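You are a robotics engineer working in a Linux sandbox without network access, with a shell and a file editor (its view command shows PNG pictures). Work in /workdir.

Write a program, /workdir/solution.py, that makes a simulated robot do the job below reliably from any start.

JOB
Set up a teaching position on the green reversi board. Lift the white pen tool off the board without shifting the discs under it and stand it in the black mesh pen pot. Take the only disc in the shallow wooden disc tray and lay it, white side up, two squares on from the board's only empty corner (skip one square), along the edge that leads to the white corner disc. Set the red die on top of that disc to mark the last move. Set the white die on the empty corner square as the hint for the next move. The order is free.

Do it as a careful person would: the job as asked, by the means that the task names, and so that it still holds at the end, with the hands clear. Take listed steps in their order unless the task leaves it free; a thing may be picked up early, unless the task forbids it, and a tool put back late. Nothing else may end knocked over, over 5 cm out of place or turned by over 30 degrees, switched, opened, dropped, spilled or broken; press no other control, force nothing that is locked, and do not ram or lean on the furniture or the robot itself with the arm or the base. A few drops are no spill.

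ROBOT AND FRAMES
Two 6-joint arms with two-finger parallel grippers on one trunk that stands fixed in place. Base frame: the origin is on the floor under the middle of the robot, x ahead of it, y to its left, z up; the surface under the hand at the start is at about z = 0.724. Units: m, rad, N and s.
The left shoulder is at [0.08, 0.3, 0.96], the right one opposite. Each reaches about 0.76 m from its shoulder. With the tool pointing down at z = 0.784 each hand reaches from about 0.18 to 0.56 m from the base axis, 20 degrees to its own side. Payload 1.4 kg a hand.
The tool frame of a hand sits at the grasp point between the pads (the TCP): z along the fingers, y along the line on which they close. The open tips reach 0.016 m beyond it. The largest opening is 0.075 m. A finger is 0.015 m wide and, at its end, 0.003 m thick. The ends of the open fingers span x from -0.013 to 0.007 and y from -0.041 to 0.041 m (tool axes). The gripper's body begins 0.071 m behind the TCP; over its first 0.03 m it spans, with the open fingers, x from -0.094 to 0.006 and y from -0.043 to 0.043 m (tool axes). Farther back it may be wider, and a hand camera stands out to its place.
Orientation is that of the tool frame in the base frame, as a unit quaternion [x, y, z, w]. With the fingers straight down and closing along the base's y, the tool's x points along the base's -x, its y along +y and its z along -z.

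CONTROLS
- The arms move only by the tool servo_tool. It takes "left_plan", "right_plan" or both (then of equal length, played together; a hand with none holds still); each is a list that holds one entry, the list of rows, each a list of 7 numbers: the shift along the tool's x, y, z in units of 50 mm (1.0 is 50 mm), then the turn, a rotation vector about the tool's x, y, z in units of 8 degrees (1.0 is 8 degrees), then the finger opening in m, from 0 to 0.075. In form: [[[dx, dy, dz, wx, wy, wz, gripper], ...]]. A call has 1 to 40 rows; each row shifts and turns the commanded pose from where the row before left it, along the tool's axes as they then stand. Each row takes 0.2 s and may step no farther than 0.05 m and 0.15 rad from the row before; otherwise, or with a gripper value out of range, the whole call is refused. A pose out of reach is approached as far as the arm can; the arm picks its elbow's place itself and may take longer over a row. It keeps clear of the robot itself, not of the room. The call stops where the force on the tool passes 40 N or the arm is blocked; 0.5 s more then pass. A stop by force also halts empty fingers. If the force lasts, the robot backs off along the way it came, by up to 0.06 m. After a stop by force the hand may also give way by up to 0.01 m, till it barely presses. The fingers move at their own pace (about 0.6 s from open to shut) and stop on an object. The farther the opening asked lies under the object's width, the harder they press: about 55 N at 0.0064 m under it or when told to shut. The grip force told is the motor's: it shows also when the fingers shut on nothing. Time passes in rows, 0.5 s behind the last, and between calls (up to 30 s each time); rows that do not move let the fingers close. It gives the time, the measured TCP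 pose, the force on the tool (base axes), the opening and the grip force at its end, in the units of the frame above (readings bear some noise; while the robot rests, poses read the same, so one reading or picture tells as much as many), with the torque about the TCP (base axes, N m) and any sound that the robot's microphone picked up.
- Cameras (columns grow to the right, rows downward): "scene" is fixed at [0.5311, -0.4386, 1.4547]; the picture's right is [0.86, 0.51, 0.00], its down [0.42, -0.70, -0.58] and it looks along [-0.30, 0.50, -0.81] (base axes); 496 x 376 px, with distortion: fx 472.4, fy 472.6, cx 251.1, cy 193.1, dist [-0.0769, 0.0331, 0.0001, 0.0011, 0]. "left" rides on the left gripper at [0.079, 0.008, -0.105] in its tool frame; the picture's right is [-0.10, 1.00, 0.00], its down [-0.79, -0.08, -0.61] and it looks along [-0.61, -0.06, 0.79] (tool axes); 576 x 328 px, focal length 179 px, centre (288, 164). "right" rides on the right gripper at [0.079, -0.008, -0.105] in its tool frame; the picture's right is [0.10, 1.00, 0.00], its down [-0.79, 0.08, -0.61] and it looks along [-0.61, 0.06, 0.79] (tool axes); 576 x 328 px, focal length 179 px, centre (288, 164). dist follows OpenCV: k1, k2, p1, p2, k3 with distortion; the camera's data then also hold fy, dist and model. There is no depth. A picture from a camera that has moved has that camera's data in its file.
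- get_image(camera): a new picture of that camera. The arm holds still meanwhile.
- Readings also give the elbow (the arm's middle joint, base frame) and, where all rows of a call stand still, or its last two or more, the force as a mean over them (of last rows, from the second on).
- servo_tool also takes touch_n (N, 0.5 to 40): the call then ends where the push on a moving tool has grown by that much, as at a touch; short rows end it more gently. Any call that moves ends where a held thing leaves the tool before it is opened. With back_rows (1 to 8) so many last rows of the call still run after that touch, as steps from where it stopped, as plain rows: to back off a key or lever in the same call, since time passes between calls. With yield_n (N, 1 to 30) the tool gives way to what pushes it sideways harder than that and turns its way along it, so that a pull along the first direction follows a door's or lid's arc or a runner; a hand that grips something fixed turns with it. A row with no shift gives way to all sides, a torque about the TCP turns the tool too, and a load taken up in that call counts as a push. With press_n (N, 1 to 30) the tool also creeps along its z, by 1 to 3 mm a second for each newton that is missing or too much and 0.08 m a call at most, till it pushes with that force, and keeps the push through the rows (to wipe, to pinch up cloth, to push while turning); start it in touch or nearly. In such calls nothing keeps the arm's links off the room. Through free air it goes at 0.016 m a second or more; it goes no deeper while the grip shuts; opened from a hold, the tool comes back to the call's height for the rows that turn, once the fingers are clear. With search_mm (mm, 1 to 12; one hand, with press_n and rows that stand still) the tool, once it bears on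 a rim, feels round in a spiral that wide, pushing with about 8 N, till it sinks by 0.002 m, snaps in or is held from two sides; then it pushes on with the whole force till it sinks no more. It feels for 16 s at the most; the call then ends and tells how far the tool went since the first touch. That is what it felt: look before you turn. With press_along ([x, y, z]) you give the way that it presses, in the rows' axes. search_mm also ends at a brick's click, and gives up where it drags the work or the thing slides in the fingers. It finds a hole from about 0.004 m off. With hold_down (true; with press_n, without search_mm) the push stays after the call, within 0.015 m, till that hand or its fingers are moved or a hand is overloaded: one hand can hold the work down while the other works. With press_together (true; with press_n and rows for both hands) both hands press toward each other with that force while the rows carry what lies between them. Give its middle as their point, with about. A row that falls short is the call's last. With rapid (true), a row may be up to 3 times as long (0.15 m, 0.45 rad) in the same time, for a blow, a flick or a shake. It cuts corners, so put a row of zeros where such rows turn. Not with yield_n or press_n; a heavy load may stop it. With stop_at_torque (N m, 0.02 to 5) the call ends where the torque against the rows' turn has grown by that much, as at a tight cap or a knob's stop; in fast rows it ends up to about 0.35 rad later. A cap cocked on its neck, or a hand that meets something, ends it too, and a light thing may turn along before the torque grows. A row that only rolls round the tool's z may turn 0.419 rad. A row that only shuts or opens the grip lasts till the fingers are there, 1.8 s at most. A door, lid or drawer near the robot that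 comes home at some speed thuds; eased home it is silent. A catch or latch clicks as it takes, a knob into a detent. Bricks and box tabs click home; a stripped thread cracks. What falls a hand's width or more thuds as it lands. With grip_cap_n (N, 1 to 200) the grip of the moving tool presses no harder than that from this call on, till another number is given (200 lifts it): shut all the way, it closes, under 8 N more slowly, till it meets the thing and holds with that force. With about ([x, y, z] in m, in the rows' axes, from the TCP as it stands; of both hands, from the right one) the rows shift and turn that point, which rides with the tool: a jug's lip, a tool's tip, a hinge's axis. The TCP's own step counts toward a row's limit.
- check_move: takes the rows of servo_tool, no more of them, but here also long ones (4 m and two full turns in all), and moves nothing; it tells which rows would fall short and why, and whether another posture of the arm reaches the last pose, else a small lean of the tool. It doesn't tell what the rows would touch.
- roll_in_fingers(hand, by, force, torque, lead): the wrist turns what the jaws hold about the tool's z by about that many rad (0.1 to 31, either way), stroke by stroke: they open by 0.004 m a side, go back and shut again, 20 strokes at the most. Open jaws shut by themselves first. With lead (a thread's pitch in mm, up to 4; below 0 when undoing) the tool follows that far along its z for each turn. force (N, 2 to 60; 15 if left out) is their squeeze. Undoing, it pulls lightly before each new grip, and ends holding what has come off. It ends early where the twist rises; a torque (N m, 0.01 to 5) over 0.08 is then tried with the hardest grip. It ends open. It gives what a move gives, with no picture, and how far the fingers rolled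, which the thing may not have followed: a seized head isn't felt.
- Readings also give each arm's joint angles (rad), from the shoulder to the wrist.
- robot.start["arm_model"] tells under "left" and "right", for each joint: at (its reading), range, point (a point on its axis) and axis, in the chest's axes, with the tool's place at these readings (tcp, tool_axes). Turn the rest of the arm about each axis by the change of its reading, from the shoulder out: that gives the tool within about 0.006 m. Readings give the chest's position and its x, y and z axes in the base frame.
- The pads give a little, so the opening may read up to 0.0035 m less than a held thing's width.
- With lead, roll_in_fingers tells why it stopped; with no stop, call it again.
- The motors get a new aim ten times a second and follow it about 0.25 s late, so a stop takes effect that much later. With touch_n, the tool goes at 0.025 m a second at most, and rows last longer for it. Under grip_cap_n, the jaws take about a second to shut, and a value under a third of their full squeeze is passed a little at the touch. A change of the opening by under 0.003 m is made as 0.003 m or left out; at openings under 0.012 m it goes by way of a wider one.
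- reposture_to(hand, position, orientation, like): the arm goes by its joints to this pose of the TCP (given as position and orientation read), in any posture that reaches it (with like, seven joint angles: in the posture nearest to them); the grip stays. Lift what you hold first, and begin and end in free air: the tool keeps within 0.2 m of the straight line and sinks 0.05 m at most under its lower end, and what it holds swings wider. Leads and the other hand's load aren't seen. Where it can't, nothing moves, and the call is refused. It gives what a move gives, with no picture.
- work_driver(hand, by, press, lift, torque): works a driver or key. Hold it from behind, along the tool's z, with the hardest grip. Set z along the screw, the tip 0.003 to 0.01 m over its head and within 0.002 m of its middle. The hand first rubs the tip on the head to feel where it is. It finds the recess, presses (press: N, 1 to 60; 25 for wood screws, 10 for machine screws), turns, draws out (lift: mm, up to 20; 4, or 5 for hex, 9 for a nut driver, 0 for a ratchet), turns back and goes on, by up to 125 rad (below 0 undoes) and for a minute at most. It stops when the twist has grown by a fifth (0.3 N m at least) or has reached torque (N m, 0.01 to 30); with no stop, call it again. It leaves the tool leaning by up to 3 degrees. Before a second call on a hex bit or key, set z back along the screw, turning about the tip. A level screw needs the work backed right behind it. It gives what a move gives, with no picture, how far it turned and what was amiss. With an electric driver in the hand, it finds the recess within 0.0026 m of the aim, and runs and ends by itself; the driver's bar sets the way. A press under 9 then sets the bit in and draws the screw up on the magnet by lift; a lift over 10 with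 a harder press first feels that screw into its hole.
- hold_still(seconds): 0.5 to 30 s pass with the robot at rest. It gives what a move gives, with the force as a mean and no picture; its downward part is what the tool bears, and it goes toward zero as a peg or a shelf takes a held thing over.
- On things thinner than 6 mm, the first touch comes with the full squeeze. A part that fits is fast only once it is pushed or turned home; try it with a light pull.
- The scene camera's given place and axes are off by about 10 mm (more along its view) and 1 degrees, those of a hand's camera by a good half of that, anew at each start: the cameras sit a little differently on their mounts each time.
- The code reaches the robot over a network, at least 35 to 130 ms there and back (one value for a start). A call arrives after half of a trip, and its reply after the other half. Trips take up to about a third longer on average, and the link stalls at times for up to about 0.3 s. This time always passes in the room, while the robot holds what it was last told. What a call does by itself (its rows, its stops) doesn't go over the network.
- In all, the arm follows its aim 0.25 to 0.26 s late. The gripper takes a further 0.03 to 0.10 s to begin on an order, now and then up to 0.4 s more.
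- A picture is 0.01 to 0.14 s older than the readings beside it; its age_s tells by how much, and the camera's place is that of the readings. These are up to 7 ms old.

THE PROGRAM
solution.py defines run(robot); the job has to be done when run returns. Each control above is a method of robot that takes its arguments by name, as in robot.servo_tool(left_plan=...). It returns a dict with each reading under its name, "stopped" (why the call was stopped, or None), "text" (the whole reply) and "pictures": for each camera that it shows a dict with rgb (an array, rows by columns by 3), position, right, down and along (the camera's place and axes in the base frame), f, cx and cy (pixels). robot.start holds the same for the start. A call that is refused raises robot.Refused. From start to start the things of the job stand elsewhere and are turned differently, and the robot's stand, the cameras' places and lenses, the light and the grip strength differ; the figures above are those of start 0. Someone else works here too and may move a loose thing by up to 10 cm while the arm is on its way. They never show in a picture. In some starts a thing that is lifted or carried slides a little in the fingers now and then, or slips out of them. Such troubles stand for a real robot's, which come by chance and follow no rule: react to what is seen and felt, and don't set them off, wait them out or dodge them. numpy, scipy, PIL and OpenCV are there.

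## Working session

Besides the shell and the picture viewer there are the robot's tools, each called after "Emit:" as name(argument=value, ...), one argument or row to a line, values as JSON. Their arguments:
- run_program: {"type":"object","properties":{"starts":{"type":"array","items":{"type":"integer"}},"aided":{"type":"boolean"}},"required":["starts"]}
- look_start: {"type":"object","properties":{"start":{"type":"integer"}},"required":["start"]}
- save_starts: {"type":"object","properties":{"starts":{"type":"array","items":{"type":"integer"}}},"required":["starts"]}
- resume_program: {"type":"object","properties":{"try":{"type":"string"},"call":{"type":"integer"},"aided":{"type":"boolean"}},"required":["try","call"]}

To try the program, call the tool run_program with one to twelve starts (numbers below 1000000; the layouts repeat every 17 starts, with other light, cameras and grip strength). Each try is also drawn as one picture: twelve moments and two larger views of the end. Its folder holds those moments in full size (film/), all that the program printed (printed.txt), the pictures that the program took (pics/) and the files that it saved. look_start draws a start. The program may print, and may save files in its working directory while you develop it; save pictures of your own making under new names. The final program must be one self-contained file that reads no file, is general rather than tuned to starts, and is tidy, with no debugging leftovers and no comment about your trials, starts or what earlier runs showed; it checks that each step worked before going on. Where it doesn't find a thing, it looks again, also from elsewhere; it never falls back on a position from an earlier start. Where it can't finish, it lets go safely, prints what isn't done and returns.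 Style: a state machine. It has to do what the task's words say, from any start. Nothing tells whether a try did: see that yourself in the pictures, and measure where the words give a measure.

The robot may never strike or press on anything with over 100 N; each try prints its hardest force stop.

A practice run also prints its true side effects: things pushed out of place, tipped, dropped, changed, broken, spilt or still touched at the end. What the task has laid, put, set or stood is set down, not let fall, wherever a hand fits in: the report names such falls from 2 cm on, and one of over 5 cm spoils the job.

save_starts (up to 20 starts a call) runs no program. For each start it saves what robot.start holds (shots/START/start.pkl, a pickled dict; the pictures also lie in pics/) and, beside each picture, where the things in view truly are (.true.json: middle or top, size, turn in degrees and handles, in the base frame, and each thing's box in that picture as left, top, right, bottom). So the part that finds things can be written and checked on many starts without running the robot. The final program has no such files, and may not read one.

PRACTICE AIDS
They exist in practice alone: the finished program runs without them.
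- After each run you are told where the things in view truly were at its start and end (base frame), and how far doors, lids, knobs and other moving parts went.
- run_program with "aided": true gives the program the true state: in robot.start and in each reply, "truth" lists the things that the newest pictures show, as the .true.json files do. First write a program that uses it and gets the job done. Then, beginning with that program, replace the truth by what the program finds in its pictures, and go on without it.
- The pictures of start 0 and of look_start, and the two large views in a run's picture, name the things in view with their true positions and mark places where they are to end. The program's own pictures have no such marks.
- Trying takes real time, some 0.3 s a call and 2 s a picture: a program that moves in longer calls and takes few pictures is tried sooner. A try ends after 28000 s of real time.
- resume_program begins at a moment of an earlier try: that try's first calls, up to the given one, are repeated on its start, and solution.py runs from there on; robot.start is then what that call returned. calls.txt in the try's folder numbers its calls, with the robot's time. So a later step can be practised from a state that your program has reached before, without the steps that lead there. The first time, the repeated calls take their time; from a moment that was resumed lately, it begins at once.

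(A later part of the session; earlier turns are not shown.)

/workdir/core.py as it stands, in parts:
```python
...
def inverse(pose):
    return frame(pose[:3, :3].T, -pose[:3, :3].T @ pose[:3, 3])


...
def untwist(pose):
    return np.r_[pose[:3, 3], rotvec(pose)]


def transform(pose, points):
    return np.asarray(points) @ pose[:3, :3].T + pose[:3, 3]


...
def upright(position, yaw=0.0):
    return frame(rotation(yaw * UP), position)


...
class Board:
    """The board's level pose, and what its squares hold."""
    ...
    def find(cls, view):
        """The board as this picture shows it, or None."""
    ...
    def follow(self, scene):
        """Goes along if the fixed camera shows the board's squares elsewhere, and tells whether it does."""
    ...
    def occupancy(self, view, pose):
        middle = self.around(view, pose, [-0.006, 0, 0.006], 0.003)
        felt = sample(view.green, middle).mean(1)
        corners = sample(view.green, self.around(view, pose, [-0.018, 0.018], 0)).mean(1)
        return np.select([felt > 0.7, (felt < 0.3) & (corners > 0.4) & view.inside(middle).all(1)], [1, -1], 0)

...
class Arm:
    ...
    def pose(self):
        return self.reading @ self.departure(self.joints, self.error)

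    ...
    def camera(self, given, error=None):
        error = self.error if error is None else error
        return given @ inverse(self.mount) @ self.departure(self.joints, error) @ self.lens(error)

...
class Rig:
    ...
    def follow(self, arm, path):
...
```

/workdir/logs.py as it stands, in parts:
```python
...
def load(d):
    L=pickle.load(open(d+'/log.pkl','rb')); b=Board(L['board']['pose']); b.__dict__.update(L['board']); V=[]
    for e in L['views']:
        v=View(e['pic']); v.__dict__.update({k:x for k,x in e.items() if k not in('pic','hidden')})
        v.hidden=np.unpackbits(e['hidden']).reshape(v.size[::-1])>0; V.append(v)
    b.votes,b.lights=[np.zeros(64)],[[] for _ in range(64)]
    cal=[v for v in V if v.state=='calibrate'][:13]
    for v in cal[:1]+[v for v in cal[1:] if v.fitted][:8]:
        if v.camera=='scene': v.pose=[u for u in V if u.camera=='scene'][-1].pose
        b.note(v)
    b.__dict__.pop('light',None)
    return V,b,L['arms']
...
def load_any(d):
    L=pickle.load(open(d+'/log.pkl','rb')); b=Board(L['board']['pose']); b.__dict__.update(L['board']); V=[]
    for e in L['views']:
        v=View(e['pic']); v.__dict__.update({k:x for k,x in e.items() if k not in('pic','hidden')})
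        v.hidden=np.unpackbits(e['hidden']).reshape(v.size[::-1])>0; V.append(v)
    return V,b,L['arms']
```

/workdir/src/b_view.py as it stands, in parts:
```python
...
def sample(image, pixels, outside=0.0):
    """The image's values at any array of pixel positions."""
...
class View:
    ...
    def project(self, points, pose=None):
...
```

```bash
cd /workdir; cut -c1-230 runs/030_start2006/trace.txt | head -150
```

```text
== find_board None cpu 0 call 0
   [1] t5 right 19 rows to [ 260.5 -385.   983.3] err [-2.5  0.4 -0.6] F [-3.2  0.9 -1.9] open 75.0
   [2] t7 left 6 rows to [261.2 385.  986. ] err [-1.9  0.2  2.1] F [1.5 1.4 1.4] open 75.0
   [3] look scene fit False
== calibrate None cpu 1 call 3
   [4] t10 right 10 rows to [ 304.4 -182.8  953.1] err [-2.1  0.3 -2.9] F [-3.3 -1.8 -1.5] open 75.0
   [5] look right fit False
   [6] t14 right 14 rows to [ 351.6 -119.6  930.1] err [4.7 0.9 4.4] F [ 0.9 -0.2  1.4] open 75.0
   [7] look right fit False
   [8] t21 right 26 rows to [ 365.6 -248.9  924.4] err [-1.  -1.7 -1.2] F [-1.2  0.5  1.6] open 75.0
   [9] look right fit False
   [10] t28 right 28 rows to [ 292.3 -169.6  853.5] err [ 0.5 -0.1 -2.3] F [ 0.5 -0.3  2. ] open 75.0
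   [11] look right fit False
Trouble: the right hand's camera can't be calibrated.
== recover None cpu 2 call 11
   [12] t30 right 5 rows to [ 292.3 -168.9  905.7] err [-0.   0.6  2.2] F [ 0.6 -0.6 -3.5] open 75.0
== find_board None cpu 2 call 12
   [13] t35 right 16 rows to [ 263.1 -383.9  982.7] err [-0.   0.6 -1.6] F [-3.1  1.1 -1.9] open 75.0
   [14] look scene fit False
   [15] t38 left 14 rows to [385.6  81.1 960.5] err [ 1.6 -0.1 -3.8] F [-4.4  1.8 -1.5] open 75.0
   [16] look left fit False
== calibrate None cpu 3 call 16
   [17] t43 left 14 rows to [261.9 385.3 978. ] err [-1.4  1.5  2.2] F [-1.1 -1.5 -2.4] open 75.0
   [18] t46 right 10 rows to [ 297.  -197.   939.7] err [-0.6  0.2 -0.1] F [ 0.  -1.1  0.5] open 75.0
   [19] look right fit True
   [20] t50 right 16 rows to [ 343.2 -136.5  911.5] err [ 2.6 -0.2  1.1] F [0.8 0.4 2.3] open 75.0
   [21] look right fit True
   [22] t56 right 24 rows to [ 354.4 -263.   910.6] err [-1.3  0.2  0.9] F [-0.3  0.   1.7] open 75.0
   [23] look right fit True
   [24] t63 right 28 rows to [ 283.7 -183.7  838. ] err [ 0.2 -0.4 -2. ] F [0.2 0.4 1.9] open 75.0
   [25] look right fit True
   [26] t69 right 24 rows to [ 288.9 -582.3  958.1] err [ 2.5 -0.5  1.9] F [-0.1  1.2 -1.2] open 75.0
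   [27] look right fit False
   [28] t72 right 9 rows to [ 262.  -387.2  976.4] err [-0.1  0.   0.5] F [ 0.7 -1.5  0.9] open 75.0
   [29] t76 left 15 rows to [340.4   0.4 937.4] err [ 0.8 -0.3 -3. ] F [-2.8  2.8 -0.9] open 75.0
   [30] look left fit True
   [31] t79 left 11 rows to [355.9  -6.9 911.1] err [ 1.9 -1.1  1.1] F [ 3.5 -3.   2.6] open 75.0
   [32] look left fit True
   [33] t85 left 22 rows to [351.3  48.5 908.2] err [ 0.3 -1.1 -1.3] F [-1.6  1.2  0.8] open 75.0
   [34] look left fit True
   [35] t90 left 21 rows to [318.7  -7.  841.2] err [-2.2 -0.2  0.8] F [0.1 0.7 2.4] open 75.0
   [36] look left fit True
   [37] t97 left 27 rows to [307.2 603.5 954.1] err [ 2.5 -1.3 -1.6] F [-4.6 -3.5 -1.6] open 75.0
   [38] look left fit False
   [39] t99 left 6 rows to [402.3 488.7 955.6] err [ 0.1 -0.8 -0.3] F [-5.  -1.9 -2.3] open 75.0
   [40] look left fit False
== survey None cpu 6 call 40
   [41] t102 left 10 rows to [264.2 388.7 979.8] err [1.5 3.1 3.9] F [2.5 1.1 1.2] open 75.0
   [42] t105 left 7 rows to [386.6 314.6 953. ] err [-3.8 -1.5 -3. ] F [-3.5  0.8 -1.8] open 75.0
   [43] look left fit True
   [44] t108 left 9 rows to [446.3 160.9 956.9] err [-0.1  1.4  0.7] F [-0.3  0.2 -0.5] open 75.0
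   [45] look left fit True
   [46] t111 left 10 rows to [293.7 105.7 956.6] err [ 3.2 -0.6  0.9] F [ 3.4 -2.9  0.4] open 75.0
   [47] look left fit True
   [48] t114 left 11 rows to [261.7 385.1 971.3] err [-1.6  1.  -4.6] F [-2.6 -1.1 -1.3] open 75.0
   [49] t118 right 14 rows to [277.5   6.9 952.9] err [-4. -3. -3.] F [-3.3 -3.5 -2.2] open 75.0
   [50] look right fit True
   [50] recognise 4 tray e[-0.4  0.7  0. ] pot e[ 2.2 -1.1  0. ] bottle [556.  228.5 715.9] red die e[1. 0. 0.] pen e[-3.4 -0.1  0.3] disc e[ 0.1 -0.1  0.5] white die e[0.5 0.1 0. ] end 0.00 off [205.0, 168.9, 262.5]
== approach disc cpu 9 call 50
   [51] t126 right 14 rows to [ 264.7 -379.7  976.4] err [1.1 3.8 0.6] F [-0.9  0.2 -1.7] open 75.0
   [52] t130 left 14 rows to [335.1 219.1 780.8] err [ 0.9 -2.1  1.4] F [0.1 0.5 2. ] open 75.0
   [54] look left fit True true in tool [15.1  0.1 53.2] tilt 0
   [54] fit disc q 0.99 moved [ 0.6 -0.   0. ]
   [55] t134 left 2 rows to [333.6 218.7 763.7] err [-0.1 -0.5  0.7] F [0.5 0.  1.8] open 51.5
   [56] look left fit True true in tool [10.1  0.6 37.9] tilt 0
   [56] fit disc q 0.99 moved [-0.3 -0.   0. ]
== pick disc cpu 11 call 56
   [57] t135 left 2 rows to [333.5 219.6 748.5] err [ 0.1  0.9 -1.4] F [-0.8  1.3  1.1] open 51.5
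   [58] t136 left 1 rows to [335.8 218.4 744.4] err [ 2.4 -0.6  1.4] F [ 0.1 -0.5  2.9] open 51.5
   [59] t138 left 1 rows to [332.6 219.6 740.4] err [-0.9  0.4  1.4] F [ 0.  -0.5  4. ] open 51.5
   [60] t139 left 1 rows to [332.4 219.2 740.2] err [-0.7  0.3  1.3] F [-2.7  0.9  6.1] open 51.5
   [63] t144 left 6 rows to [333.2 218.1 777.3] err [ 0.2  0.4 -1.4] F [ 0.2 -0.9 -3. ] open 33.2
== place disc cpu 11 call 63
   [64] t148 left 14 rows to [397.1  28.5 799.9] err [-0.8  1.1  0.6] F [-2.2  2.3  0.2] open 33.2
   [65] look left fit True true in tool [ 3.   0.3 15.8] tilt 1 held [ 2.6  0.  15.8]
   [66] t149 left 3 rows to [397.7  24.1 776.9] err [ 2.  -1.3 -0.1] F [-0.1 -0.1  1.5] open 33.2
   [67] look left fit True true in tool [ 2.9  0.3 15.1] tilt 0 held [ 2.6  0.  15.8]
   [68] t151 left 2 rows to [395.2  25.1 765.6] err [-0.6 -0.5 -1.1] F [-0.5  1.4  0.8] open 33.2
   [69] look left fit True true in tool [ 3.2  0.2 15.7] tilt 0 held [ 2.6  0.  15.8]
   [69] fit disc q 1.00 moved [-0.5 -0.1  0. ]
   [70] t152 left 1 rows to [394.3  26.1 760.7] err [-1.4  0.4 -0.9] F [-3.5  3.   1.4] open 33.2
   [71] t154 left 1 rows to [397.7  23.5 760.2] err [ 1.7 -1.8  1.8] F [-0.6  0.7  2.2] open 33.2
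   [72] t155 left 1 rows to [397.   24.5 759.1] err [ 1.1 -1.   0.3] F [-0.2  0.4  1.5] open 33.2
   [74] t158 left 5 rows to [394.8  24.7 795.3] err [-0.9  1.3 -3.1] F [-1.6 -0.5 -2.5] open 46.2
== survey disc cpu 11 call 74
   [75] t162 left 16 rows to [261.6 383.3 978.8] err [-1.3 -1.3  2.5] F [-1.4 -1.7 -1.5] open 46.2
   [76] t164 left 7 rows to [389.7 319.9 955. ] err [-0.6  1.4 -1. ] F [-5.1  1.5 -1.3] open 46.2
   [77] look left fit True
   [78] t168 left 10 rows to [446.7 159.  958.3] err [ 0.2 -0.4  2.3] F [-5.4  1.6 -2. ] open 46.2
   [79] look left fit True
   [80] t171 left 10 rows to [292.  105.8 954.6] err [ 1.6 -0.2 -0.9] F [ 3.8 -1.9  0.6] open 46.2
   [81] look left fit True
   [82] t174 left 12 rows to [262.6 383.8 973.2] err [-0.6 -0.2 -2.7] F [-1.1 -0.9 -2. ] open 46.2
   [83] t178 right 14 rows to [284.    5.  954.7] err [ 0.4 -2.8 -1.6] F [-2.6 -3.5 -2.3] open 75.0
   [84] look right fit True
   [84] recognise 4 tray e[-0.1  0.4  0. ] pot e[ 1.2 -2.7  0. ] bottle [555.6 228.2 715.9] red die e[ 1.1 -0.3  0. ] pen e[-3.  -0.3  0.3] disc e[0.3 0.1 0. ] white die e[ 0.5 -0.   0. ] end 0.00 off [0.9, 141.9, 262.5]
== approach red die cpu 14 call 84
   [85] t185 right 14 rows to [ 263.4 -382.4  976.5] err [-0.1  1.5  0.8] F [-0.2  0.6 -2. ] open 75.0
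   [86] t190 left 17 rows to [479.7 130.9 779. ] err [ 0.5 -0.8  2.7] F [-3.4  2.3  0.1] open 46.2
   [88] look left fit True true in tool [18.5  0.8 52. ] tilt 0
   [88] fit red die q 0.89 moved [ 0.   0.3 -6. ]
   [89] t193 left 2 rows to [478.2 130.6 759.8] err [-0.2  0.4 -0.2] F [0.1 0.7 1.5] open 31.2
   [90] look left fit True true in tool [ 9.8 -0.2 34.8] tilt 0
   [90] fit red die q 0.86 moved [0.2 0.4 0.8]
== pick red die cpu 16 call 90
   [91] t195 left 2 rows to [475.3 131.5 745.5] err [-2.7  1.  -1.1] F [-2.   1.6  0.8] open 31.2
   [92] t196 left 1 rows to [477.4 129.3 739. ] err [-0.2 -0.8 -0.5] F [-2.5  1.8  0.9] open 31.2
   [93] t197 left 1 rows to [479.1 129.5 736.1] err [ 1.  -0.7  0.2] F [ 0.4 -0.4  0.9] open 31.2
   [96] t202 left 6 rows to [476.2 131.4 773.9] err [-1.4  1.5 -1.1] F [-0.1  1.5 -3.3] open 15.4
== place red die cpu 16 call 96
   [97] t205 left 9 rows to [397.2  21.8 806.6] err [ 2.3 -2.3  1. ] F [ 2.8 -1.5 -0.9] open 15.4
   [98] look left fit True true in tool [ 1.6 -0.2 10.9] tilt 1 held [ 0.8  0.  11.7]
   [99] t206 left 3 rows to [394.1  23.9 786.5] err [-0.1  0.3  2.5] F [-1.1  0.5  1.7] open 15.4
   [100] look left fit True true in tool [ 1.1  0.1 10.8] tilt 1 held [ 0.8  0.  11.7]
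   [101] t208 left 2 rows to [394.2  23.  772.6] err [ 0.4 -0.3 -0.8] F [-0.1  0.6  0.9] open 15.4
   [102] t209 left 1 rows to [395.   23.6 768.2] err [ 0.8 -0.1 -0.3] F [-0.2 -1.   1.4] open 15.4
   [103] t210 left 1 rows to [394.9  23.3 765.2] err [ 0.8 -0.3  0.2] F [0.1 0.  0.7] open 15.4
   [105] t213 left 5 rows to [393.8  24.1 802.4] err [-0.6  1.7 -1.8] F [ 0.1 -0.3 -2.4] open 27.5
== survey red die cpu 16 call 105
   [106] t217 left 15 rows to [263.4 383.9 977.6] err [ 0.4 -0.6  1.5] F [-4.  -0.9 -2.4] open 27.5
   [107] t220 left 7 rows to [387.7 318.9 954.1] err [-2.7  0.2 -2.1] F [-4.   1.8 -1. ] open 27.5
   [108] look left fit True
   [109] t223 left 10 rows to [447.8 160.5 958.3] err [1.3 1.1 2. ] F [-2.1  0.2  0.4] open 27.5
   [110] look left fit True
   [111] t226 left 10 rows to [291.6 104.7 956.1] err [ 1.5 -1.2  0.4] F [ 3.7 -2.2  1.9] open 27.5
   [112] look left fit True
   [112] recognise 3 tray e[ 0.8 -0.   0. ] pot e[ 2.4 -2.5  0. ] bottle [555.5 228.7 715.9] red die e[ 0.4 -1.3  0.3] pen e[-2.8 -0.2  0.3] disc e[ 0.5 -0.   0. ] white die e[ 0.5 -0.1  0. ] end 0.00 off [1.1, 0.2, 262.4]
== approach white die cpu 18 call 112
   [113] t232 left 15 rows to [419.8 254.3 774.9] err [-2.6  0.3 -3.4] F [-2.7  1.8 -0.1] open 27.5
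   [115] look left fit False true in tool [16.  -5.4 50.3] tilt 0
   [115] fit white die q 0.97 moved [ 0.6 -0.5  7. ]
   [116] t234 left 2 rows to [423.9 256.8 760.8] err [-0.5  0.4 -1.2] F [-3.3  0.9  1.1] open 32.6
   [117] look left fit False true in tool [12.5 -2.9 34.5] tilt 0
   [117] fit white die q 0.94 moved [-0.9  0.4 -7.7]
== pick white die cpu 19 call 117
   [118] t236 left 2 rows to [422.9 257.7 748.8] err [-0.2  0.1 -0.1] F [ 2.3 -1.1 -0.3] open 32.6
   [119] t237 left 1 rows to [423.1 257.1 743.5] err [-0.2  0.   1. ] F [-0.3  0.   1.1] open 32.6
   [120] t238 left 1 rows to [421.7 255.7 737.7] err [-1. -0.  0.] F [-2.9  1.1  2.2] open 32.3
   [123] t243 left 6 rows to [421.3 255.4 780. ] err [-1.2 -0.4  2.6] F [ 0.5  0.4 -1.6] open 15.4
== place white die cpu 19 call 123
   [124] text ['stopped in row 16 (left hand): the held thing left the tool; the commanded pose is now the measured one']
Trouble: stopped in row 16 (left hand): the held thing left the tool; the commanded pose is now the measured one.
== recover white die cpu 19 call 124
   [126] t250 left 5 rows to [308.4  32.1 846.2] err [-1.4  1.5 -4.8] F [-0.3 -0.1 -1.2] open 31.9
== survey white die cpu 19 call 126
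   [127] t254 left 15 rows to [264.8 383.8 974.1] err [ 1.9 -0.8 -1.8] F [-3.1 -1.5 -1.6] open 31.9
   [128] t256 left 7 rows to [387.1 320.5 956.7] err [-3.5  1.8  0.4] F [-2.7  0.1 -1.2] open 31.9
   [129] look left fit True
   [130] t260 left 10 rows to [449.1 158.4 959.8] err [ 2.9 -0.9  3.5] F [ 2.7 -0.5  1.7] open 31.9
   [131] look left fit True
```

View /workdir/runs/030_start2006/film.png

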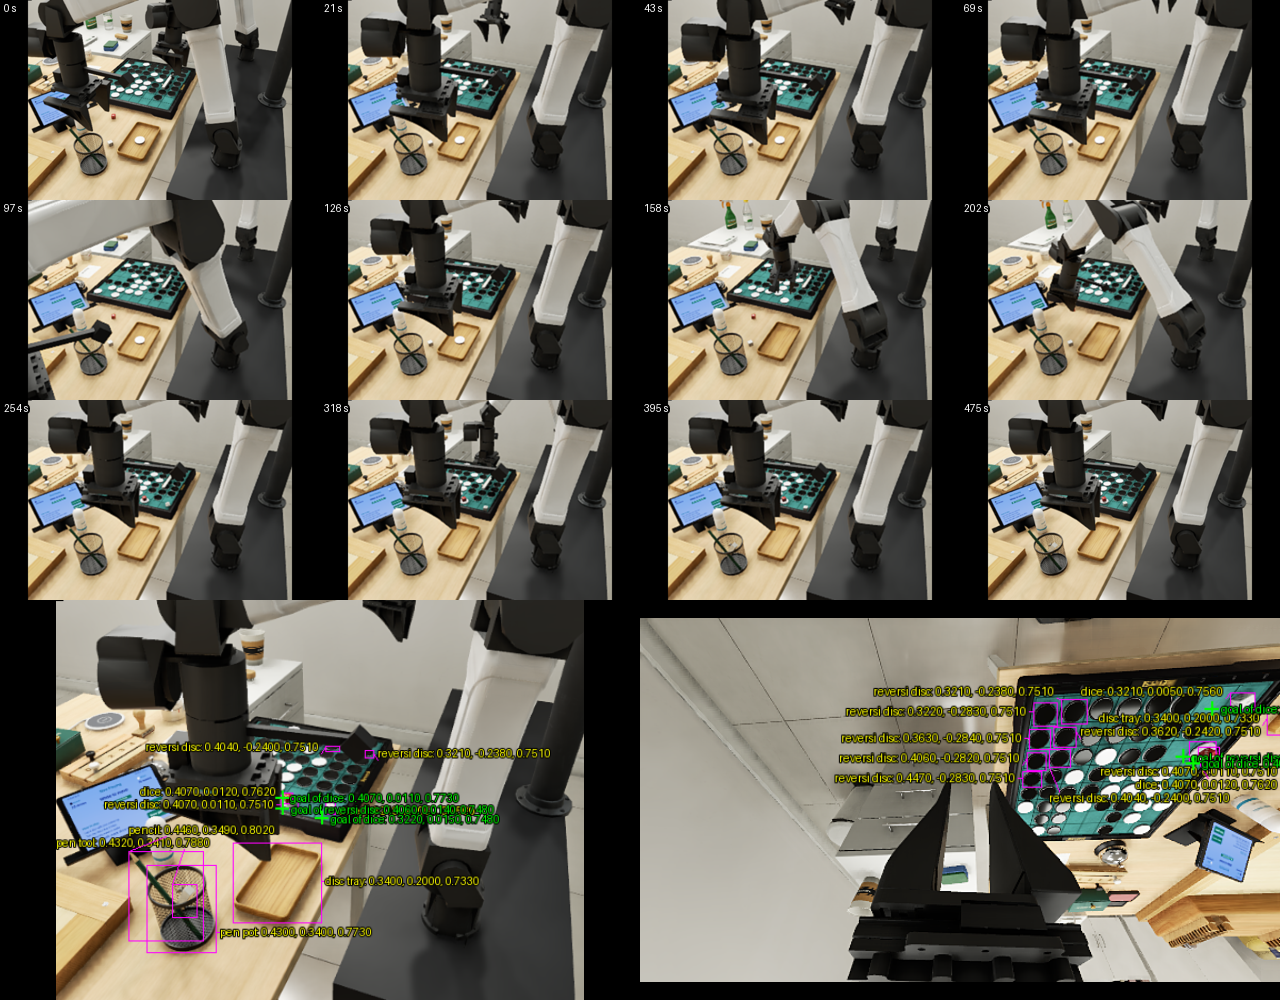

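```bash
cd /workdir; cut -c1-250 runs/030_start2006/trace.txt | sed -n '151,300p'; sed -n 60,120p dev.py
```

```text
   [132] t263 left 10 rows to [291.4 104.2 954.4] err [ 1.1 -2.1 -1.3] F [ 3.9 -2.1  0.9] open 31.9
   [133] look left fit True
   [133] recognise 3 tray e[ 0.7 -0.   0. ] pot e[ 2.2 -1.9  0. ] bottle [554.7 229.1 715.9] red die e[ 0.3 -1.3  0.3] pen e[-3.1 -1.5  0.3] disc e[ 0.5 -0.   0. ] white die e[ 1.5 -2.2  0. ] end 0.00 off [1.1, 0.3, 14.7]
== approach white die cpu 21 call 133
   [134] t269 left 12 rows to [262.2 387.3 971.7] err [-1.2  3.1 -4.3] F [-1.5 -1.2 -1.1] open 31.9
   [135] t273 right 17 rows to [298.8  19.5 802.8] err [-0.1 -1.8 -3.1] F [-2.7 -1.3  1.4] open 75.0
   [137] look right fit True true in tool [ 14.3 -10.9  48.1] tilt 72
   [137] fit white die q 0.82 moved [ 5.6  2.8 59.7]
   [138] t281 right 15 rows to [306.8  28.3 804. ] err [ 1.3 -0.4 -1.9] F [-3.6 -1.3  0. ] open 31.9
   [140] look right fit True true in tool [ 20.2 -14.3  46.6] tilt 72
   [140] fit white die q 0.96 moved [ 2.4  6.1 -7.4]
   [141] t284 right 3 rows to [302.2  32.6 791.2] err [2.6 2.4 1.6] F [ 4.4  3.2 -0.9] open 31.9
   [142] look right fit True true in tool [ 18.1 -12.7  32.8] tilt 72
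   [142] fit white die q 0.91 moved [  2.2  -0.  -14. ]
== pick white die cpu 23 call 142
   [143] t286 right 5 rows to [300.   33.8 778. ] err [1.8 1.7 0.8] F [ 3.3  1.3 -1.3] open 31.9
   [144] t287 right 1 rows to [299.6  32.6 768.7] err [ 1.8 -0.5 -1.3] F [-0.1  0.4  2.2] open 31.9
   [145] t288 right 1 rows to [296.5  30.7 764.1] err [-2.2 -1.5 -1.3] F [-0.5 -0.4  1.7] open 31.9
   [146] t289 right 1 rows to [297.8  31.8 764.2] err [-0.6 -0.5 -0.9] F [-2.3 -1.7  1.5] open 31.9
   [147] t290 right 1 rows to [298.2  32.5 764.8] err [ 0.  -0.1 -0.6] F [-1.9 -2.1 -0.4] open 31.9
   [148] text ['stopped in row 1 (right hand): the held thing left the tool; the commanded pose is now the measured one']
Trouble: stopped in row 1 (right hand): the held thing left the tool; the commanded pose is now the measured one.
== recover white die cpu 24 call 148
   [150] t296 right 5 rows to [297.7  31.3 815.8] err [-1.9 -2.9 -3. ] F [-0.1  0.3 -1.6] open 31.9
== survey white die cpu 24 call 150
   [151] t300 right 16 rows to [ 262.1 -385.8  976.2] err [-0.4  0.1  0.3] F [ 0.4  1.  -1.9] open 31.9
   [152] t302 left 7 rows to [390.3 318.8 954.8] err [-0.4  0.2 -1.5] F [-3.8  1.6 -0.8] open 31.9
   [153] look left fit False
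   [154] t306 left 10 rows to [446.4 159.2 958.4] err [0.1 0.3 2.4] F [-6.2  2.  -2.4] open 31.9
   [155] look left fit False
   [156] t309 left 10 rows to [291.8 103.3 955.4] err [ 1.7 -2.7 -0.4] F [ 3.5 -2.4  2.1] open 31.9
   [157] look left fit False
   [157] recognise 3 tray e[0.4 8.5 0. ] pot e[1.9 5.4 0. ] bottle [554.8 229.  715.9] red die e[-1.1  7.4  0.3] pen e[-3.6  8.   0.3] disc e[-0.8  8.4  0. ] white die e[-0.1  8.4  0. ] end 0.00 off [4.3, 0.3, 27.9]
== approach pen cpu 25 call 157
   [158] t314 left 12 rows to [261.4 385.9 973.5] err [-2.   2.  -2.4] F [-3.4 -1.8 -1.7] open 31.9
   [159] t318 right 15 rows to [ 347.6 -155.1  806.2] err [ 0.1 -1.  -0.5] F [-3.3 -1.6 -0.2] open 31.9
   [161] look right fit False true in tool [-4.5 -4.4 55. ] tilt 0
   [161] fit pen q 0.96 moved [ 1.  -0.8 -0.4]
   [162] t320 right 2 rows to [ 348.  -151.4  791.7] err [2.4 1.5 1.4] F [ 1.1 -0.1  1.6] open 27.9
   [163] look right fit False true in tool [-2.3 -4.1 40.4] tilt 0
   [163] fit pen q 0.96 moved [-1.1 -0.2  0.1]
== pick pen cpu 26 call 163
   [164] t322 right 2 rows to [ 347.8 -151.7  777.1] err [ 2.4  0.1 -0.3] F [-0.3 -0.4  1.5] open 27.9
   [165] t323 right 1 rows to [ 342.9 -151.3  768. ] err [-2.6  0.3 -2. ] F [-2. -1.  1.] open 27.9
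   [166] t324 right 1 rows to [ 345.2 -151.   765.7] err [-0.1  0.2 -0.4] F [-1.9 -1.1  1.9] open 27.9
   [169] t329 right 6 rows to [ 345.  -150.   808.3] err [0.3 0.5 2.5] F [-0.8  0.  -1.7] open 11.9
== hand_over pen cpu 26 call 169
   [170] t335 right 19 rows to [345.3  46.6 844.4] err [ 2.6 -1.3 -2. ] F [-1.7 -0.9 -0.6] open 11.9
   [171] t336 right 1 rows to [340.3  50.7 845.9] err [0.4 0.8 0.4] F [ 3.6  0.8 -2.7] open 11.9
   [173] t340 left 13 rows to [337.1 111.4 963.5] err [ 1.1  0.6 -0.1] F [-1.7  3.  -0.9] open 42.0
   [174] t342 left 3 rows to [336.7  99.8 940.6] err [ 1.9 -0.3  0.4] F [0.8 0.8 1.8] open 42.0
   [175] t344 left 3 rows to [333.9  93.1 922.5] err [-1.1 -0.4  1.2] F [ 0.7 -0.5  1.4] open 42.0
   [176] t345 left 2 rows to [336.3  89.5 911.1] err [ 1.2 -0.4 -0.9] F [-0.5  0.7  2.2] open 42.0
   [177] t346 left 1 rows to [335.7  88.3 907.7] err [0.6 0.1 0.4] F [-0.1  0.3  1.5] open 42.0
   [181] t352 right 4 rows to [337.6  -4.8 864.4] err [0.1 0.  2.6] F [ 3.5  1.2 -1.8] open 41.8
== insert pen cpu 27 call 181
   [182] t359 right 23 rows to [ 262.7 -383.3  974.3] err [-0.1  1.9 -1.3] F [ 0.   1.9 -2. ] open 41.8
   [183] t362 left 11 rows to [400.3 345.9 970. ] err [-3.9  1.5  0.3] F [-3.5 -0.8 -2.2] open 10.6
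   [184] look left fit True true in tool [13.6 -5.9 55.1] tilt 91 held [18.1  0.  54. ]
   [184] fit pot q 0.90 moved [-0.  -0.5  0. ]
   [185] t364 left 3 rows to [407.9 347.1 953.4] err [0.8 0.4 2.5] F [-0.2  0.   1.2] open 10.6
   [186] t365 left 2 rows to [409.7 346.8 936.4] err [ 0.1 -0.1  0.7] F [0.5 0.1 1. ] open 10.6
   [187] t366 left 2 rows to [411.5 347.6 920.9] err [-0.3 -0.2  0. ] F [ 0.9 -1.1  1.7] open 10.6
   [188] t368 left 3 rows to [408.6 333.1 904.8] err [ 0.9 -0.7 -1.2] F [1.  0.8 1.8] open 10.6
   [189] t369 left 2 rows to [410.8 332.1 883.6] err [-0.1 -0.5 -2.6] F [1.8 1.3 1.2] open 10.6
   [190] t370 left 2 rows to [413.9 332.7 868.8] err [-0.2  0.8  2.2] F [-0.4  0.   2.2] open 10.6
   [191] t372 left 2 rows to [415.8 332.5 855.9] err [-0.   0.4 -0.8] F [-0.1  0.5  1.9] open 10.6
   [192] t373 left 1 rows to [416.2 332.7 848.8] err [-1.  -0.2  0.9] F [-0.4  0.   0.7] open 10.6
   [193] t374 left 1 rows to [420.  332.2 842.2] err [ 1.7 -0.4  2.1] F [-1.4 -0.7  1. ] open 10.6
   [195] t378 left 8 rows to [420.5 332.9 911.8] err [ 0.6 -0.9  0.4] F [-1.2 -1.1 -2.7] open 41.6
== survey pen cpu 28 call 195
   [196] t381 left 10 rows to [260.9 382.5 977.2] err [-1.8 -2.5  1.2] F [ 0.  -0.3 -1. ] open 41.6
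   [197] t383 left 7 rows to [390.8 320.  954.7] err [ 0.2  1.4 -1.5] F [-2.   0.6 -1. ] open 41.6
   [198] look left fit False
   [199] t386 left 9 rows to [447.7 159.9 955.2] err [ 1.4  1.1 -0.8] F [-0.7  0.9 -0.6] open 41.6
   [200] look left fit False
   [201] t389 left 10 rows to [292.4 103.2 956.3] err [ 2.2 -2.8  0.5] F [ 2.5 -1.6  1.1] open 41.6
   [202] look left fit False
   [202] recognise 3 tray e[-0.5  8.1  0. ] pot e[-1.3  2.9  0. ] bottle [555.5 228.6 715.9] red die e[-0.8  7.1  0.3] pen ? disc e[-0.8  8.3 -0. ] white die e[-0.6  8.5  0. ] end 0.00 off [4.2, 0.2, 28.2]
   [203] t395 left 12 rows to [262.2 386.9 974.6] err [-1.2  2.9 -1.2] F [-2.  -1.4 -2.3] open 41.6
   [204] t398 right 14 rows to [281.6   6.2 953.3] err [-2.  -1.9 -3. ] F [-2.8 -2.8 -2. ] open 41.8
   [205] look right fit False
   [205] recognise 4 tray e[-1.1  8.6  0. ] pot e[-1.6  3.2  0. ] bottle [555.5 228.6 715.9] red die e[-0.8  7.3  0.3] pen ? disc e[-0.7  8.2  0. ] white die e[-0.4  8.4  0. ] end 0.45 off [4.1, 0.1, 28.0]
== approach white die cpu 32 call 205
   [206] t416 right 10 rows to [302.5  48.7 808.9] err [2.6 2.1 2.7] F [0.4 1.6 0.6] open 41.8
   [208] look right fit True true in tool [26.2  1.6 54.4] tilt 0
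   [208] fit white die q 0.97 moved [ 1.1 -0.8 -6.3]
   [209] t419 right 2 rows to [303.7  48.3 791.4] err [3.9 1.  1. ] F [ 1.1 -0.9  2.6] open 30.8
   [210] look right fit True true in tool [20.1  2.  39.5] tilt 0
   [210] fit white die q 0.98 moved [-0.2  0.3 -3.3]
== pick white die cpu 45 call 210
   [211] t421 right 2 rows to [300.7  46.9 777. ] err [ 1.5 -0.4 -0.3] F [1.1 0.5 1.9] open 30.8
   [212] t422 right 1 rows to [299.5  48.1 769.6] err [ 0.   0.5 -0.3] F [-0.1 -0.6  2.6] open 30.8
   [213] t423 right 1 rows to [298.   48.2 765.6] err [-0.6 -0.2 -0.2] F [-0.9 -0.6  0.7] open 30.8
   [214] t424 right 1 rows to [298.9  47.6 764.1] err [ 0.2 -0.3 -1.9] F [ 1.3  2.3 -1.4] open 30.8
   [215] t425 right 1 rows to [298.9  46.6 765.6] err [-0.6 -0.8  0.1] F [ 1.8  2.2 -0.2] open 30.8
   [218] t430 right 6 rows to [298.9  47.6 805. ] err [-0.2  0.3 -0.9] F [-0.4  0.4 -1.6] open 15.2
== place white die cpu 45 call 218
   [219] t434 right 12 rows to [314.5  21.6 805.8] err [-1.  -0.3 -0.9] F [-2.8 -1.8 -0.1] open 15.2
   [220] look right fit True true in tool [ 7.2  5.9 16.9] tilt 1 held [ 1.8  0.  19. ]
   [221] t435 right 3 rows to [320.5  24.9 786.8] err [3.5 4.  2. ] F [ 1.1 -0.1  1.6] open 15.2
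   [222] look right fit True true in tool [ 6.9  4.8 17.9] tilt 1 held [ 1.8  0.  19. ]
   [223] t437 right 2 rows to [315.9  22.1 773.1] err [-0.4  0.5 -1.3] F [-0.2 -1.6  1.9] open 15.0
   [224] t438 right 1 rows to [316.9  22.9 769.3] err [ 1.2  0.9 -0.3] F [ 0.5 -0.5  1.2] open 15.0
   [225] t439 right 1 rows to [315.7  21.9 766.7] err [-0.1 -0.4  0.8] F [-2.1 -2.4  1.2] open 15.0
   [227] t442 right 5 rows to [314.2  20.6 804.7] err [-1.  -0.9 -1.2] F [-1.2 -0.9 -2.8] open 27.9
== survey white die cpu 45 call 227
   [228] t448 right 19 rows to [ 264.4 -381.7  976.2] err [0.5 2.1 0.4] F [-1.4  0.7 -1.7] open 27.9
   [229] t451 left 7 rows to [387.3 316.6 954.2] err [-3.2 -2.4 -1.7] F [-4.   1.3 -2.1] open 41.6
   [230] look left fit False
   [231] t454 left 10 rows to [448.2 160.6 956.6] err [1.9 1.8 0.6] F [-5.6  2.1 -1.3] open 41.6
   [232] look left fit False
   [233] t457 left 10 rows to [290.8 103.1 956.2] err [ 0.7 -2.9  0.4] F [ 3.3 -1.2  1. ] open 41.6
   [234] look left fit False
   [234] recognise 3 tray e[0.7 8.5 0. ] pot e[-0.8  3.5  0. ] bottle [555.5 228.9 715.9] red die e[-0.5  6.9  0.3] pen ? disc e[-0.5  8.2  0. ] white die e[-0.5  7.8  0. ] end 0.02 off [4.2, 0.3, 2.9]
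   [235] t462 left 12 rows to [262.2 385.8 974.2] err [-1.1  1.9 -1.6] F [-3.  -0.7 -2. ] open 41.6
   [236] t466 right 14 rows to [282.2   6.8 954.9] err [-1.3 -1.3 -1.2] F [-3.6 -4.  -1.8] open 27.9
   [237] look right fit False
   [237] recognise 4 tray e[-0.9  9.2  0. ] pot e[-0.5  4.1  0. ] bottle [555.7 228.8 715.9] red die e[-0.7  7.4  0.3] pen ? disc e[-0.6  8.5  0. ] white die e[-0.6  8.   0. ] end 0.07 off [4.5, 0.1, 2.8]
   [238] t471 right 8 rows to [ 366.4 -169.9  956.8] err [ 2.  -1.1  0.7] F [-2.9 -1.2 -1.9] open 27.9
   [239] look right fit False
   [239] recognise 5 tray e[-2.2 10.3  0. ] pot e[-2.2  4.9  0. ] bottle [554.5 229.4 715.9] red die e[-1.   8.4  0.3] pen ? disc e[-0.9  8.8  0. ] white die e[-0.8  8.4  0. ] end 0.45 off [4.8, 0.6, 2.7]
== finish white die cpu 51 call 239
   [240] t475 right 9 rows to [ 264.1 -385.7  977.7] err [1.2 0.1 1.5] F [ 3.  -1.6  1. ] open 27.9
The position is set up.
    msg='   [%d] look %s fit %s'%(DEV.calls,camera,v.fitted)
    c=DEV.centres()
    if j.name in c and j.arm and DEV.state not in('survey',):
        msg+=' true in tool %s tilt %s'%(transform(inverse(j.arm.pose),c[j.name])*1e3,DEV.truth[j.name]['tilt'])
        if j.in_hand is not None: msg+=' held %s'%(transform(j.in_hand,[0,0,THINGS[j.name].points[:,2].max()/2])*1e3)
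    print(msg); return v
Rig.look=look
_follow=Rig.follow
def follow(self,arm,path):
    _follow(self,arm,path)
    print('   [%d] t%.0f %s %d rows to'%(DEV.calls,DEV.t,arm.name,len(path)-1),arm.pose[:3,3]*1e3,'err',(arm.reading[:3,3]-path[-1][0][:3,3])*1e3,'F',arm.force,'open %.1f'%(arm.opening*1e3))
Rig.follow=follow
def _err(n):
    w=DEV.job.world; T=DEV.poses()
    if n not in w.where: return n+' ?'
    if n not in T: return n+' %s'%(w.where[n][:3,3]*1e3)
    return n+' e%s'%((w.where[n]-T[n])[:3,3]*1e3)
_rec=World.recognise
def rec(self,views,held):
    _rec(self,views,held)
    print('   [%d] recognise'%DEV.calls,len(views),' '.join(_err(n) for n in SHAPES),'end %.2f'%DEV.end,'off',[float(round(1e3*np.linalg.norm(self.where[n][:3,3]-self.target(n)),1)) for n in list(THINGS)[:3] if n in self.where and 'disc' in self.where])
World.recognise=rec
_so=stands_out
def stands_out(views,colour,points):
    r=_so(views,colour,points)
    if colour=='white': DEV.end=r.max()
    return r
DEV.end=0
_fit=World.fit
def fit(self,name,views,guess,*a,**k):
    q,p=_fit(self,name,views,guess,*a,**k)
    if len(views)<3: print('   [%d] fit'%DEV.calls,name,'q %.2f'%q,'moved',untwist(inverse(guess)@p)[[0,1,5]]*[1e3,1e3,57.3])
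    return q,p
World.fit=fit
def wrap(n):
    f=getattr(Job,n)
    def g(self,*a):
        DEV.state=n; print('==',n,self.name,'cpu %.0f'%time.process_time(),'call',DEV.calls); return f(self,*a)
    setattr(Job,n,g)
for n in STATES: wrap(n)
def run(robot):
    real=sys.stdout; sys.stdout=open('trace.txt','w')
    DEV.job=job=Job(Proxy(robot)); DEV.note(robot.start)
    try: job.run()
    except Exception: traceback.print_exc(file=sys.stdout)
    b=job.rig.board; sys.stdout.close(); sys.stdout=real
    print(''.join([l for l in open('trace.txt') if not l.startswith(('   [','=='))])[-900:])
    print('discs',len(DEV.first),'largest shift %.1f mm'%(1e3*max([0]+[np.linalg.norm(DEV.first[k]-DEV.last[k]) for k in DEV.first])))
    pickle.dump(dict(views=DEV.views,board=b and b.__dict__,arms={h:a.__dict__ for h,a in job.rig.arms.items()}),open('log.pkl','wb'))
```

```bash
cd /workdir; nproc; cat > an80.py <<'EOF'
from logs import *
from multiprocessing import Pool
cv2.setNumThreads(1)
def job(d):
    try: V,b,A=load_any(d)
    except Exception as e: return d+' '+repr(e)
    S=[v for v in V if v.camera=='scene']
    out=d[5:]
    ref=[v for v in S if v.fitted]
    for mode in (0,1):
        res=[]
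        for v in S[:5]:
            u=copy.copy(v); u.pose=v.given.copy()
            if not mode: u.hidden=np.zeros_like(v.hidden)
            f=Board.find(u)
            if f is None: res.append('  - '); continue
            vp=inverse(f.pose)@u.pose
            bad=(b.occupancy(u,vp)*b.empty<0).sum()
            r=ref[0].pose if ref else v.given
            e=np.linalg.norm(u.project(b.CELLS,vp)-u.project(transform(b.pose,b.CELLS),r),axis=1).mean()
            res.append('%4.1f'%e+('!' if bad>=5 else ' '))
        out+=' | '+' '.join(res)
    return out+(' hid %.2f'%sample(np.float32(S[0].hidden),S[0].project(transform(b.pose,b.CELLS))).mean())+('' if ref else ' NOREF')
D=[d for d in sorted(glob.glob('runs/02[0-9]_*')+glob.glob('runs/030_*')) if glob.glob(d+'/log.pkl')]
with Pool(4) as p:
    for r in p.imap(job,D): print(r,flush=True)
EOF
OMP_NUM_THREADS=1 timeout 570 python3 an80.py
```

```text
2
020_start131 |  0.0   0.0   0.0   0.0   0.0  |  0.0   0.0   0.0   0.0   0.0  hid 0.00
020_start133 |  0.0   0.0   0.0   0.0   0.0  |  0.0   0.0   0.0   0.0   0.0  hid 0.00
021_start131 |  0.0   0.0   0.0   0.0   0.0  |  0.0   0.0   0.0   0.0   0.0  hid 0.00
021_start134 |  0.0   0.0   0.1   0.1   0.1  |  0.0   0.0   0.1   0.1   0.1  hid 0.00
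022_start131 |   -    -  |   -    -  hid 0.00 NOREF
022_start132 |   -    -  |   -    -  hid 0.00 NOREF
022_start135 |   -    -  |   -    -  hid 0.00 NOREF
023_start136 |  0.0   0.0   0.0   0.0   0.0  |  0.0   0.0   0.0   0.0   0.0  hid 0.00
023_start137 |  0.0   0.0   0.0   0.0   0.0  |  0.0   0.0   0.0   0.0   0.0  hid 0.00
023_start138 |  0.0   0.0   0.0   0.0   0.0  |  0.0   0.0   0.0   0.0   0.0  hid 0.00
023_start139 |  0.0   0.0   0.1   0.1   0.1  |  0.0   0.0   0.1   0.1   0.1  hid 0.00
023_start140 |  0.0   0.0   0.1   0.1   0.1  |  0.0   0.0   0.1   0.1   0.1  hid 0.00
023_start141 |  0.0   0.0   0.1   0.1   0.1  |  0.0   0.0   0.1   0.1   0.1  hid 0.00
023_start142 |  0.0   0.0   0.0   0.0   0.0  |  0.0   0.0   0.0   0.0   0.0  hid 0.00
023_start143 |  0.0   0.0   0.0   0.0   0.0  |  0.0   0.0   0.0   0.0   0.0  hid 0.00
023_start144 |  0.0   0.0   0.0   0.0   0.0  |  0.0   0.0   0.0   0.0   0.0  hid 0.00
023_start145 |  0.0   0.0   0.0   0.1   0.0  |  0.0   0.0   0.0   0.1   0.0  hid 0.00
023_start146 |  0.0   0.0   0.0   0.1   0.1  |  0.0   0.0   0.0   0.1   0.1  hid 0.00
023_start147 |  0.0   0.0   0.1   0.1   0.1  |  0.0   0.0   0.1   0.1   0.1  hid 0.00
024_start1001 |  0.0   0.0   0.0   0.0   0.0  |  0.0   0.0   0.0   0.0   0.0  hid 0.00
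024_start1002 |  0.0   0.0   0.0   0.0   0.0  |  0.0   0.0   0.0   0.0   0.0  hid 0.00
024_start1003 |  0.0   0.0   0.0   0.0   0.1  |  0.0   0.0   0.0   0.0   0.1  hid 0.00
024_start1004 |  0.0   0.0   0.0   0.0   0.0  |  0.0   0.0   0.0   0.0   0.0  hid 0.00
024_start1005 |  0.0   0.0   0.1   0.1   0.0  |  0.0   0.0   0.1   0.1   0.0  hid 0.00
024_start1006 |  0.0   0.0   0.0   0.0   0.0  |  0.0   0.0   0.0   0.0   0.0  hid 0.00
024_start1007 |  0.1   0.1   0.1   0.1   0.1  |  0.1   0.1   0.1   0.1   0.1  hid 0.00
024_start1008 |  0.0   0.0   0.0   0.0   0.0  |  0.0   0.0   0.0   0.0   0.0  hid 0.00
024_start1009 |  0.0   0.0   0.0   0.0   0.0  |  0.0   0.0   0.0   0.0   0.0  hid 0.00
024_start1010 |  0.0   0.0   0.0   0.0   0.0  |  0.0   0.0   0.0   0.0   0.0  hid 0.00
024_start1011 |  0.0   0.0   0.0   0.0   0.0  |  0.0   0.0   0.0   0.0   0.0  hid 0.00
024_start1012 |  0.0   0.0   0.0   0.0   0.0  |  0.0   0.0   0.0   0.0   0.0  hid 0.38
025_start1018 |  0.0   0.0   0.0   0.0   0.0  |  0.0   0.0   0.0   0.0   0.0  hid 0.00
025_start1019 |  0.0   0.0   0.0   0.0   0.0  |  0.0   0.0   0.0   0.0   0.0  hid 0.00
025_start1020 |  0.0   0.0   0.0   0.0   0.0  |  0.0   0.0   0.0   0.0   0.0  hid 0.00
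025_start1021 |  0.0   0.0   0.1   0.1   0.1  |  0.0   0.0   0.1   0.1   0.1  hid 0.00
025_start1022 |  0.0   0.0   0.0   0.0   0.0  |  0.0   0.0   0.0   0.0   0.0  hid 0.00
025_start1023 |  0.0   0.0   0.1   0.1   0.1  |  0.0   0.0   0.1   0.1   0.1  hid 0.00
025_start1024 |  0.0   0.0   0.0   0.0   0.0  |  0.0   0.0   0.0   0.0   0.0  hid 0.00
025_start1025 |  0.0   0.0   0.0   0.0   0.0  |  0.0   0.0   0.0   0.0   0.0  hid 0.00
026_start1026 |  0.0   0.0   0.1   0.1   0.1  |  0.0   0.0   0.1   0.1   0.1  hid 0.00
026_start1027 |  0.0   0.0   0.0   0.0   0.0  |  0.0   0.0   0.0   0.0   0.0  hid 0.42
026_start1028 |  0.0   0.0   0.0   0.0   0.0  |  0.0   0.0   0.0   0.0   0.0  hid 0.00
026_start1029 |  0.0   0.0   0.4   0.4   0.4  |  0.0   0.0   0.4   0.4   0.4  hid 0.00
026_start1030 |  0.0   0.0   0.0   0.0   0.0  |  0.0   0.0   0.0   0.0   0.0  hid 0.00
026_start1031 |  0.0   0.0   0.1   0.1   0.0  |  0.0   0.0   0.1   0.1   0.0  hid 0.00
026_start1032 |  0.0   0.0   0.0   0.0   0.0  |  0.0   0.0   0.0   0.0   0.0  hid 0.00
026_start1033 |  0.0   0.0   0.0   0.0   0.0  |  0.0   0.0   0.0   0.0   0.0  hid 0.00
026_start1034 |  0.0   0.0   0.0   0.0   0.0  |  0.0   0.0   0.0   0.0   0.0  hid 0.00
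026_start1039 |  0.0   0.0   0.0   0.0   0.0  |  0.0   0.0   0.0   0.0   0.0  hid 0.00
027_start1040 |  0.0   0.0   0.0   0.0   0.0  |  0.0   0.0   0.0   0.0   0.0  hid 0.00
027_start1041 |  0.0   0.0   0.0   0.0   0.1  |  0.0   0.0   0.0   0.0   0.1  hid 0.00
027_start1042 |  0.0   0.0   0.0   0.0   0.0  |  0.0   0.0   0.0   0.0   0.0  hid 0.00
027_start1043 |  0.0   0.0   0.1   0.1   0.1  |  0.0   0.0   0.1   0.1   0.1  hid 0.00
027_start1044 |  0.0   0.0   0.0   0.0   0.0  |  0.0   0.0   0.0   0.0   0.0  hid 0.00
027_start1045 |  0.0   0.0   0.0   0.0   0.0  |  0.0   0.0   0.0   0.0   0.0  hid 0.00
027_start1046 |  0.0   0.0   0.0   0.0   0.1  |  0.0   0.0   0.0   0.0   0.1  hid 0.00
027_start1047 |  0.0   0.0   0.0   0.0   0.0  |  0.0   0.0   0.0   0.0   0.0  hid 0.00
027_start1048 |  0.0   0.0   0.0   0.0   0.0  |  0.0   0.0   0.0   0.0   0.0  hid 0.00
027_start1049 |  0.0   0.0   0.0   0.0   0.0  |  0.0   0.0   0.0   0.0   0.0  hid 0.00
027_start1050 |  0.0   0.0   0.0   0.0   0.0  |  0.0   0.0   0.0   0.0   0.0  hid 0.00
027_start1051 |  0.0   0.0   0.0   0.0   0.0  |  0.0   0.0   0.0   0.0   0.0  hid 0.00
028_start1052 |   -    -  |   -    -  hid 0.00 NOREF
028_start1053 |   -    -  |   -    -  hid 0.00 NOREF
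028_start1054 |   -    -  |   -    -  hid 0.00 NOREF
028_start1055 |   -    -  |   -    -  hid 0.00 NOREF
030_start2006 |  8.5   7.9  |  6.6!  6.7! hid 0.86 NOREF
```

```bash
cd /workdir; cat > an81.py <<'EOF'
from logs import *
from multiprocessing import Pool
cv2.setNumThreads(1)
def job(d):
    V,b,A=load_any(d); true=b.pose.copy()
    S=[v for v in V if v.camera!='scene' and v.state in('survey','recover')]
    S=S[:4]+S[-4:]
    out=d[5:]
    for v in S:
        b.pose=true@upright([0.03,-0.02,0],0.05)
        r=b.follow(v); e=untwist(inverse(true)@b.pose)
        out+=' | %s %4.1f '%(v.camera[0],v.green.sum()/1e3)+('%5.1f'%(1e3*np.linalg.norm(e[:2])) if r else '  -  ')
    return out
D=[d for d in sorted(glob.glob('runs/02[67]_*')+glob.glob('runs/030_*')) if glob.glob(d+'/log.pkl')]
with Pool(2) as p:
    for r in p.imap(job,D): print(r,flush=True)
EOF
OMP_NUM_THREADS=1 timeout 570 python3 an81.py
```

```text
026_start1026 | l 13.1   0.1 | l 14.9   0.2 | l  7.3   0.5 | r 17.9   0.1 | l  6.5   0.3 | l 12.8   0.4 | l 14.3   0.0 | l  6.5   0.8
026_start1027 | l  8.9   0.7 | l  8.8   0.3 | l  3.4   2.0 | r 14.4   0.2 | r 16.7   0.1 | r 21.1   0.2 | l  1.7   -   | l  8.4   0.8
026_start1028 | l 10.3   0.2 | l 10.6   0.5 | l  5.1   0.6 | r 15.9   -   | l  4.7   0.2 | l 10.2   0.2 | l 10.4   0.0 | l  4.6   -  
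026_start1029 | l 11.2   0.1 | l 14.3   0.2 | l  6.7   1.4 | r 17.6   0.1 | l  5.9   1.8 | l 10.1   0.3 | l 13.9   0.2 | l  6.0   2.3
026_start1030 | l  9.7   0.1 | l  9.8   0.4 | l  4.9   0.4 | r 16.5   0.1 | l  5.0   0.6 | l  9.6   0.3 | l 10.1   0.8 | l  4.3   1.7
026_start1031 | l 10.7   0.3 | l 13.0   0.2 | l  5.5   0.8 | r 17.5   0.0 | l  5.1   0.6 | l  9.9   0.0 | l 13.4   0.4 | l  4.9   0.2
026_start1032 | l  8.3   0.1 | l  6.5   0.3 | l  4.3   1.8 | r 15.6   0.1 | l  3.1   -   | l  7.8   0.2 | l  6.7   0.4 | l  3.4   -  
026_start1033 | l  7.1   0.4 | l  5.9   0.2 | l  3.1   -   | r 12.5   0.2 | l  2.5   -   | l  7.1   0.2 | l  6.6   0.5 | l  2.3   -  
026_start1034 | l  9.5   0.1 | l 10.4   0.3 | l  5.0   1.2 | r 16.9   0.1 | l  4.4   -   | l  9.0   0.6 | l 10.3   0.5 | l  4.3   -  
026_start1039 | l  9.5   0.3 | l 13.3   0.1 | l  5.7   0.3 | r 15.9   0.1 | l  5.6   1.0 | l  9.1   0.4 | l 13.6   0.4 | l  5.4   0.7
027_start1040 | l  7.6   0.5 | l  6.5   0.1 | l  3.8   -   | r 14.2   0.1 | l  2.6   -   | l  7.4   0.3 | l  6.6   0.1 | l  2.9   -  
027_start1041 | l  9.8   0.5 | l  8.9   0.3 | l  4.8   1.4 | r 15.1   0.1 | l  4.1   -   | l  9.3   0.8 | l  9.1   0.4 | l  4.3   -  
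027_start1042 | l  8.2   0.3 | l  7.6   0.2 | l  4.5   0.7 | r 15.6   -   | l  3.1   -   | l  8.1   0.4 | l  7.5   0.3 | l  3.5   1.6
027_start1043 | l 11.1   0.2 | l 14.2   0.2 | l  6.9   0.1 | r 17.0   0.1 | l  6.4   0.0 | l  9.8   0.2 | l 13.6   0.2 | l  6.2   0.2
027_start1044 | l  9.5   0.3 | l 10.0   0.5 | l  4.5   2.8 | r 15.2   0.1 | l  4.2   -   | l  9.4   0.8 | l  9.7   0.3 | l  4.3   -  
027_start1045 | l  9.6   0.5 | l  9.9   0.4 | l  4.8   4.1 | r 16.2   -   | l  4.2   -   | l  9.4   0.3 | l  9.8   0.1 | l  4.3   -  
027_start1046 | l 12.4   0.0 | l 14.6   0.1 | l  7.2   0.2 | r 17.8   0.1 | l  6.7   0.2 | l 11.6   0.1 | l 14.9   0.3 | l  6.9   1.3
027_start1047 | l  9.6   0.1 | l  9.3   0.1 | l  5.2   0.5 | r 16.1   0.1 | l  3.8   -   | l  9.1   0.3 | l  9.3   0.8 | l  4.1   1.1
027_start1048 | l 12.8   0.5 | l 15.7   0.3 | l  7.9   1.1 | r 18.0   0.0 | l  6.2   1.9 | l 11.6   0.2 | l 15.8   0.4 | l  6.6   0.9
027_start1049 | l  8.6   1.3 | l  7.7   0.2 | l  4.5   0.5 | r 15.6   0.1 | l  3.6   -   | l  8.6   0.4 | l  7.5   0.5 | l  3.7   -  
027_start1050 | l  6.4   0.5 | l  5.5   0.8 | l  2.7   -   | r 13.0   0.1 | l  1.7   -   | l  6.4   0.8 | l  5.8   0.7 | l  1.7   -  
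027_start1051 | l 11.0   0.0 | l 10.5   0.3 | l  5.9   0.2 | r 16.6   0.0 | l  5.3   -   | l 10.7   0.2 | l 10.4   0.2 | l  5.6   1.7
030_start2006 | l 15.3   0.1 | l 18.5   0.2 | l 10.5   0.0 | r 18.8   0.1 | l 18.7   6.0 | l  9.4   7.2 | r 18.5   7.1 | r 18.5   9.2
```

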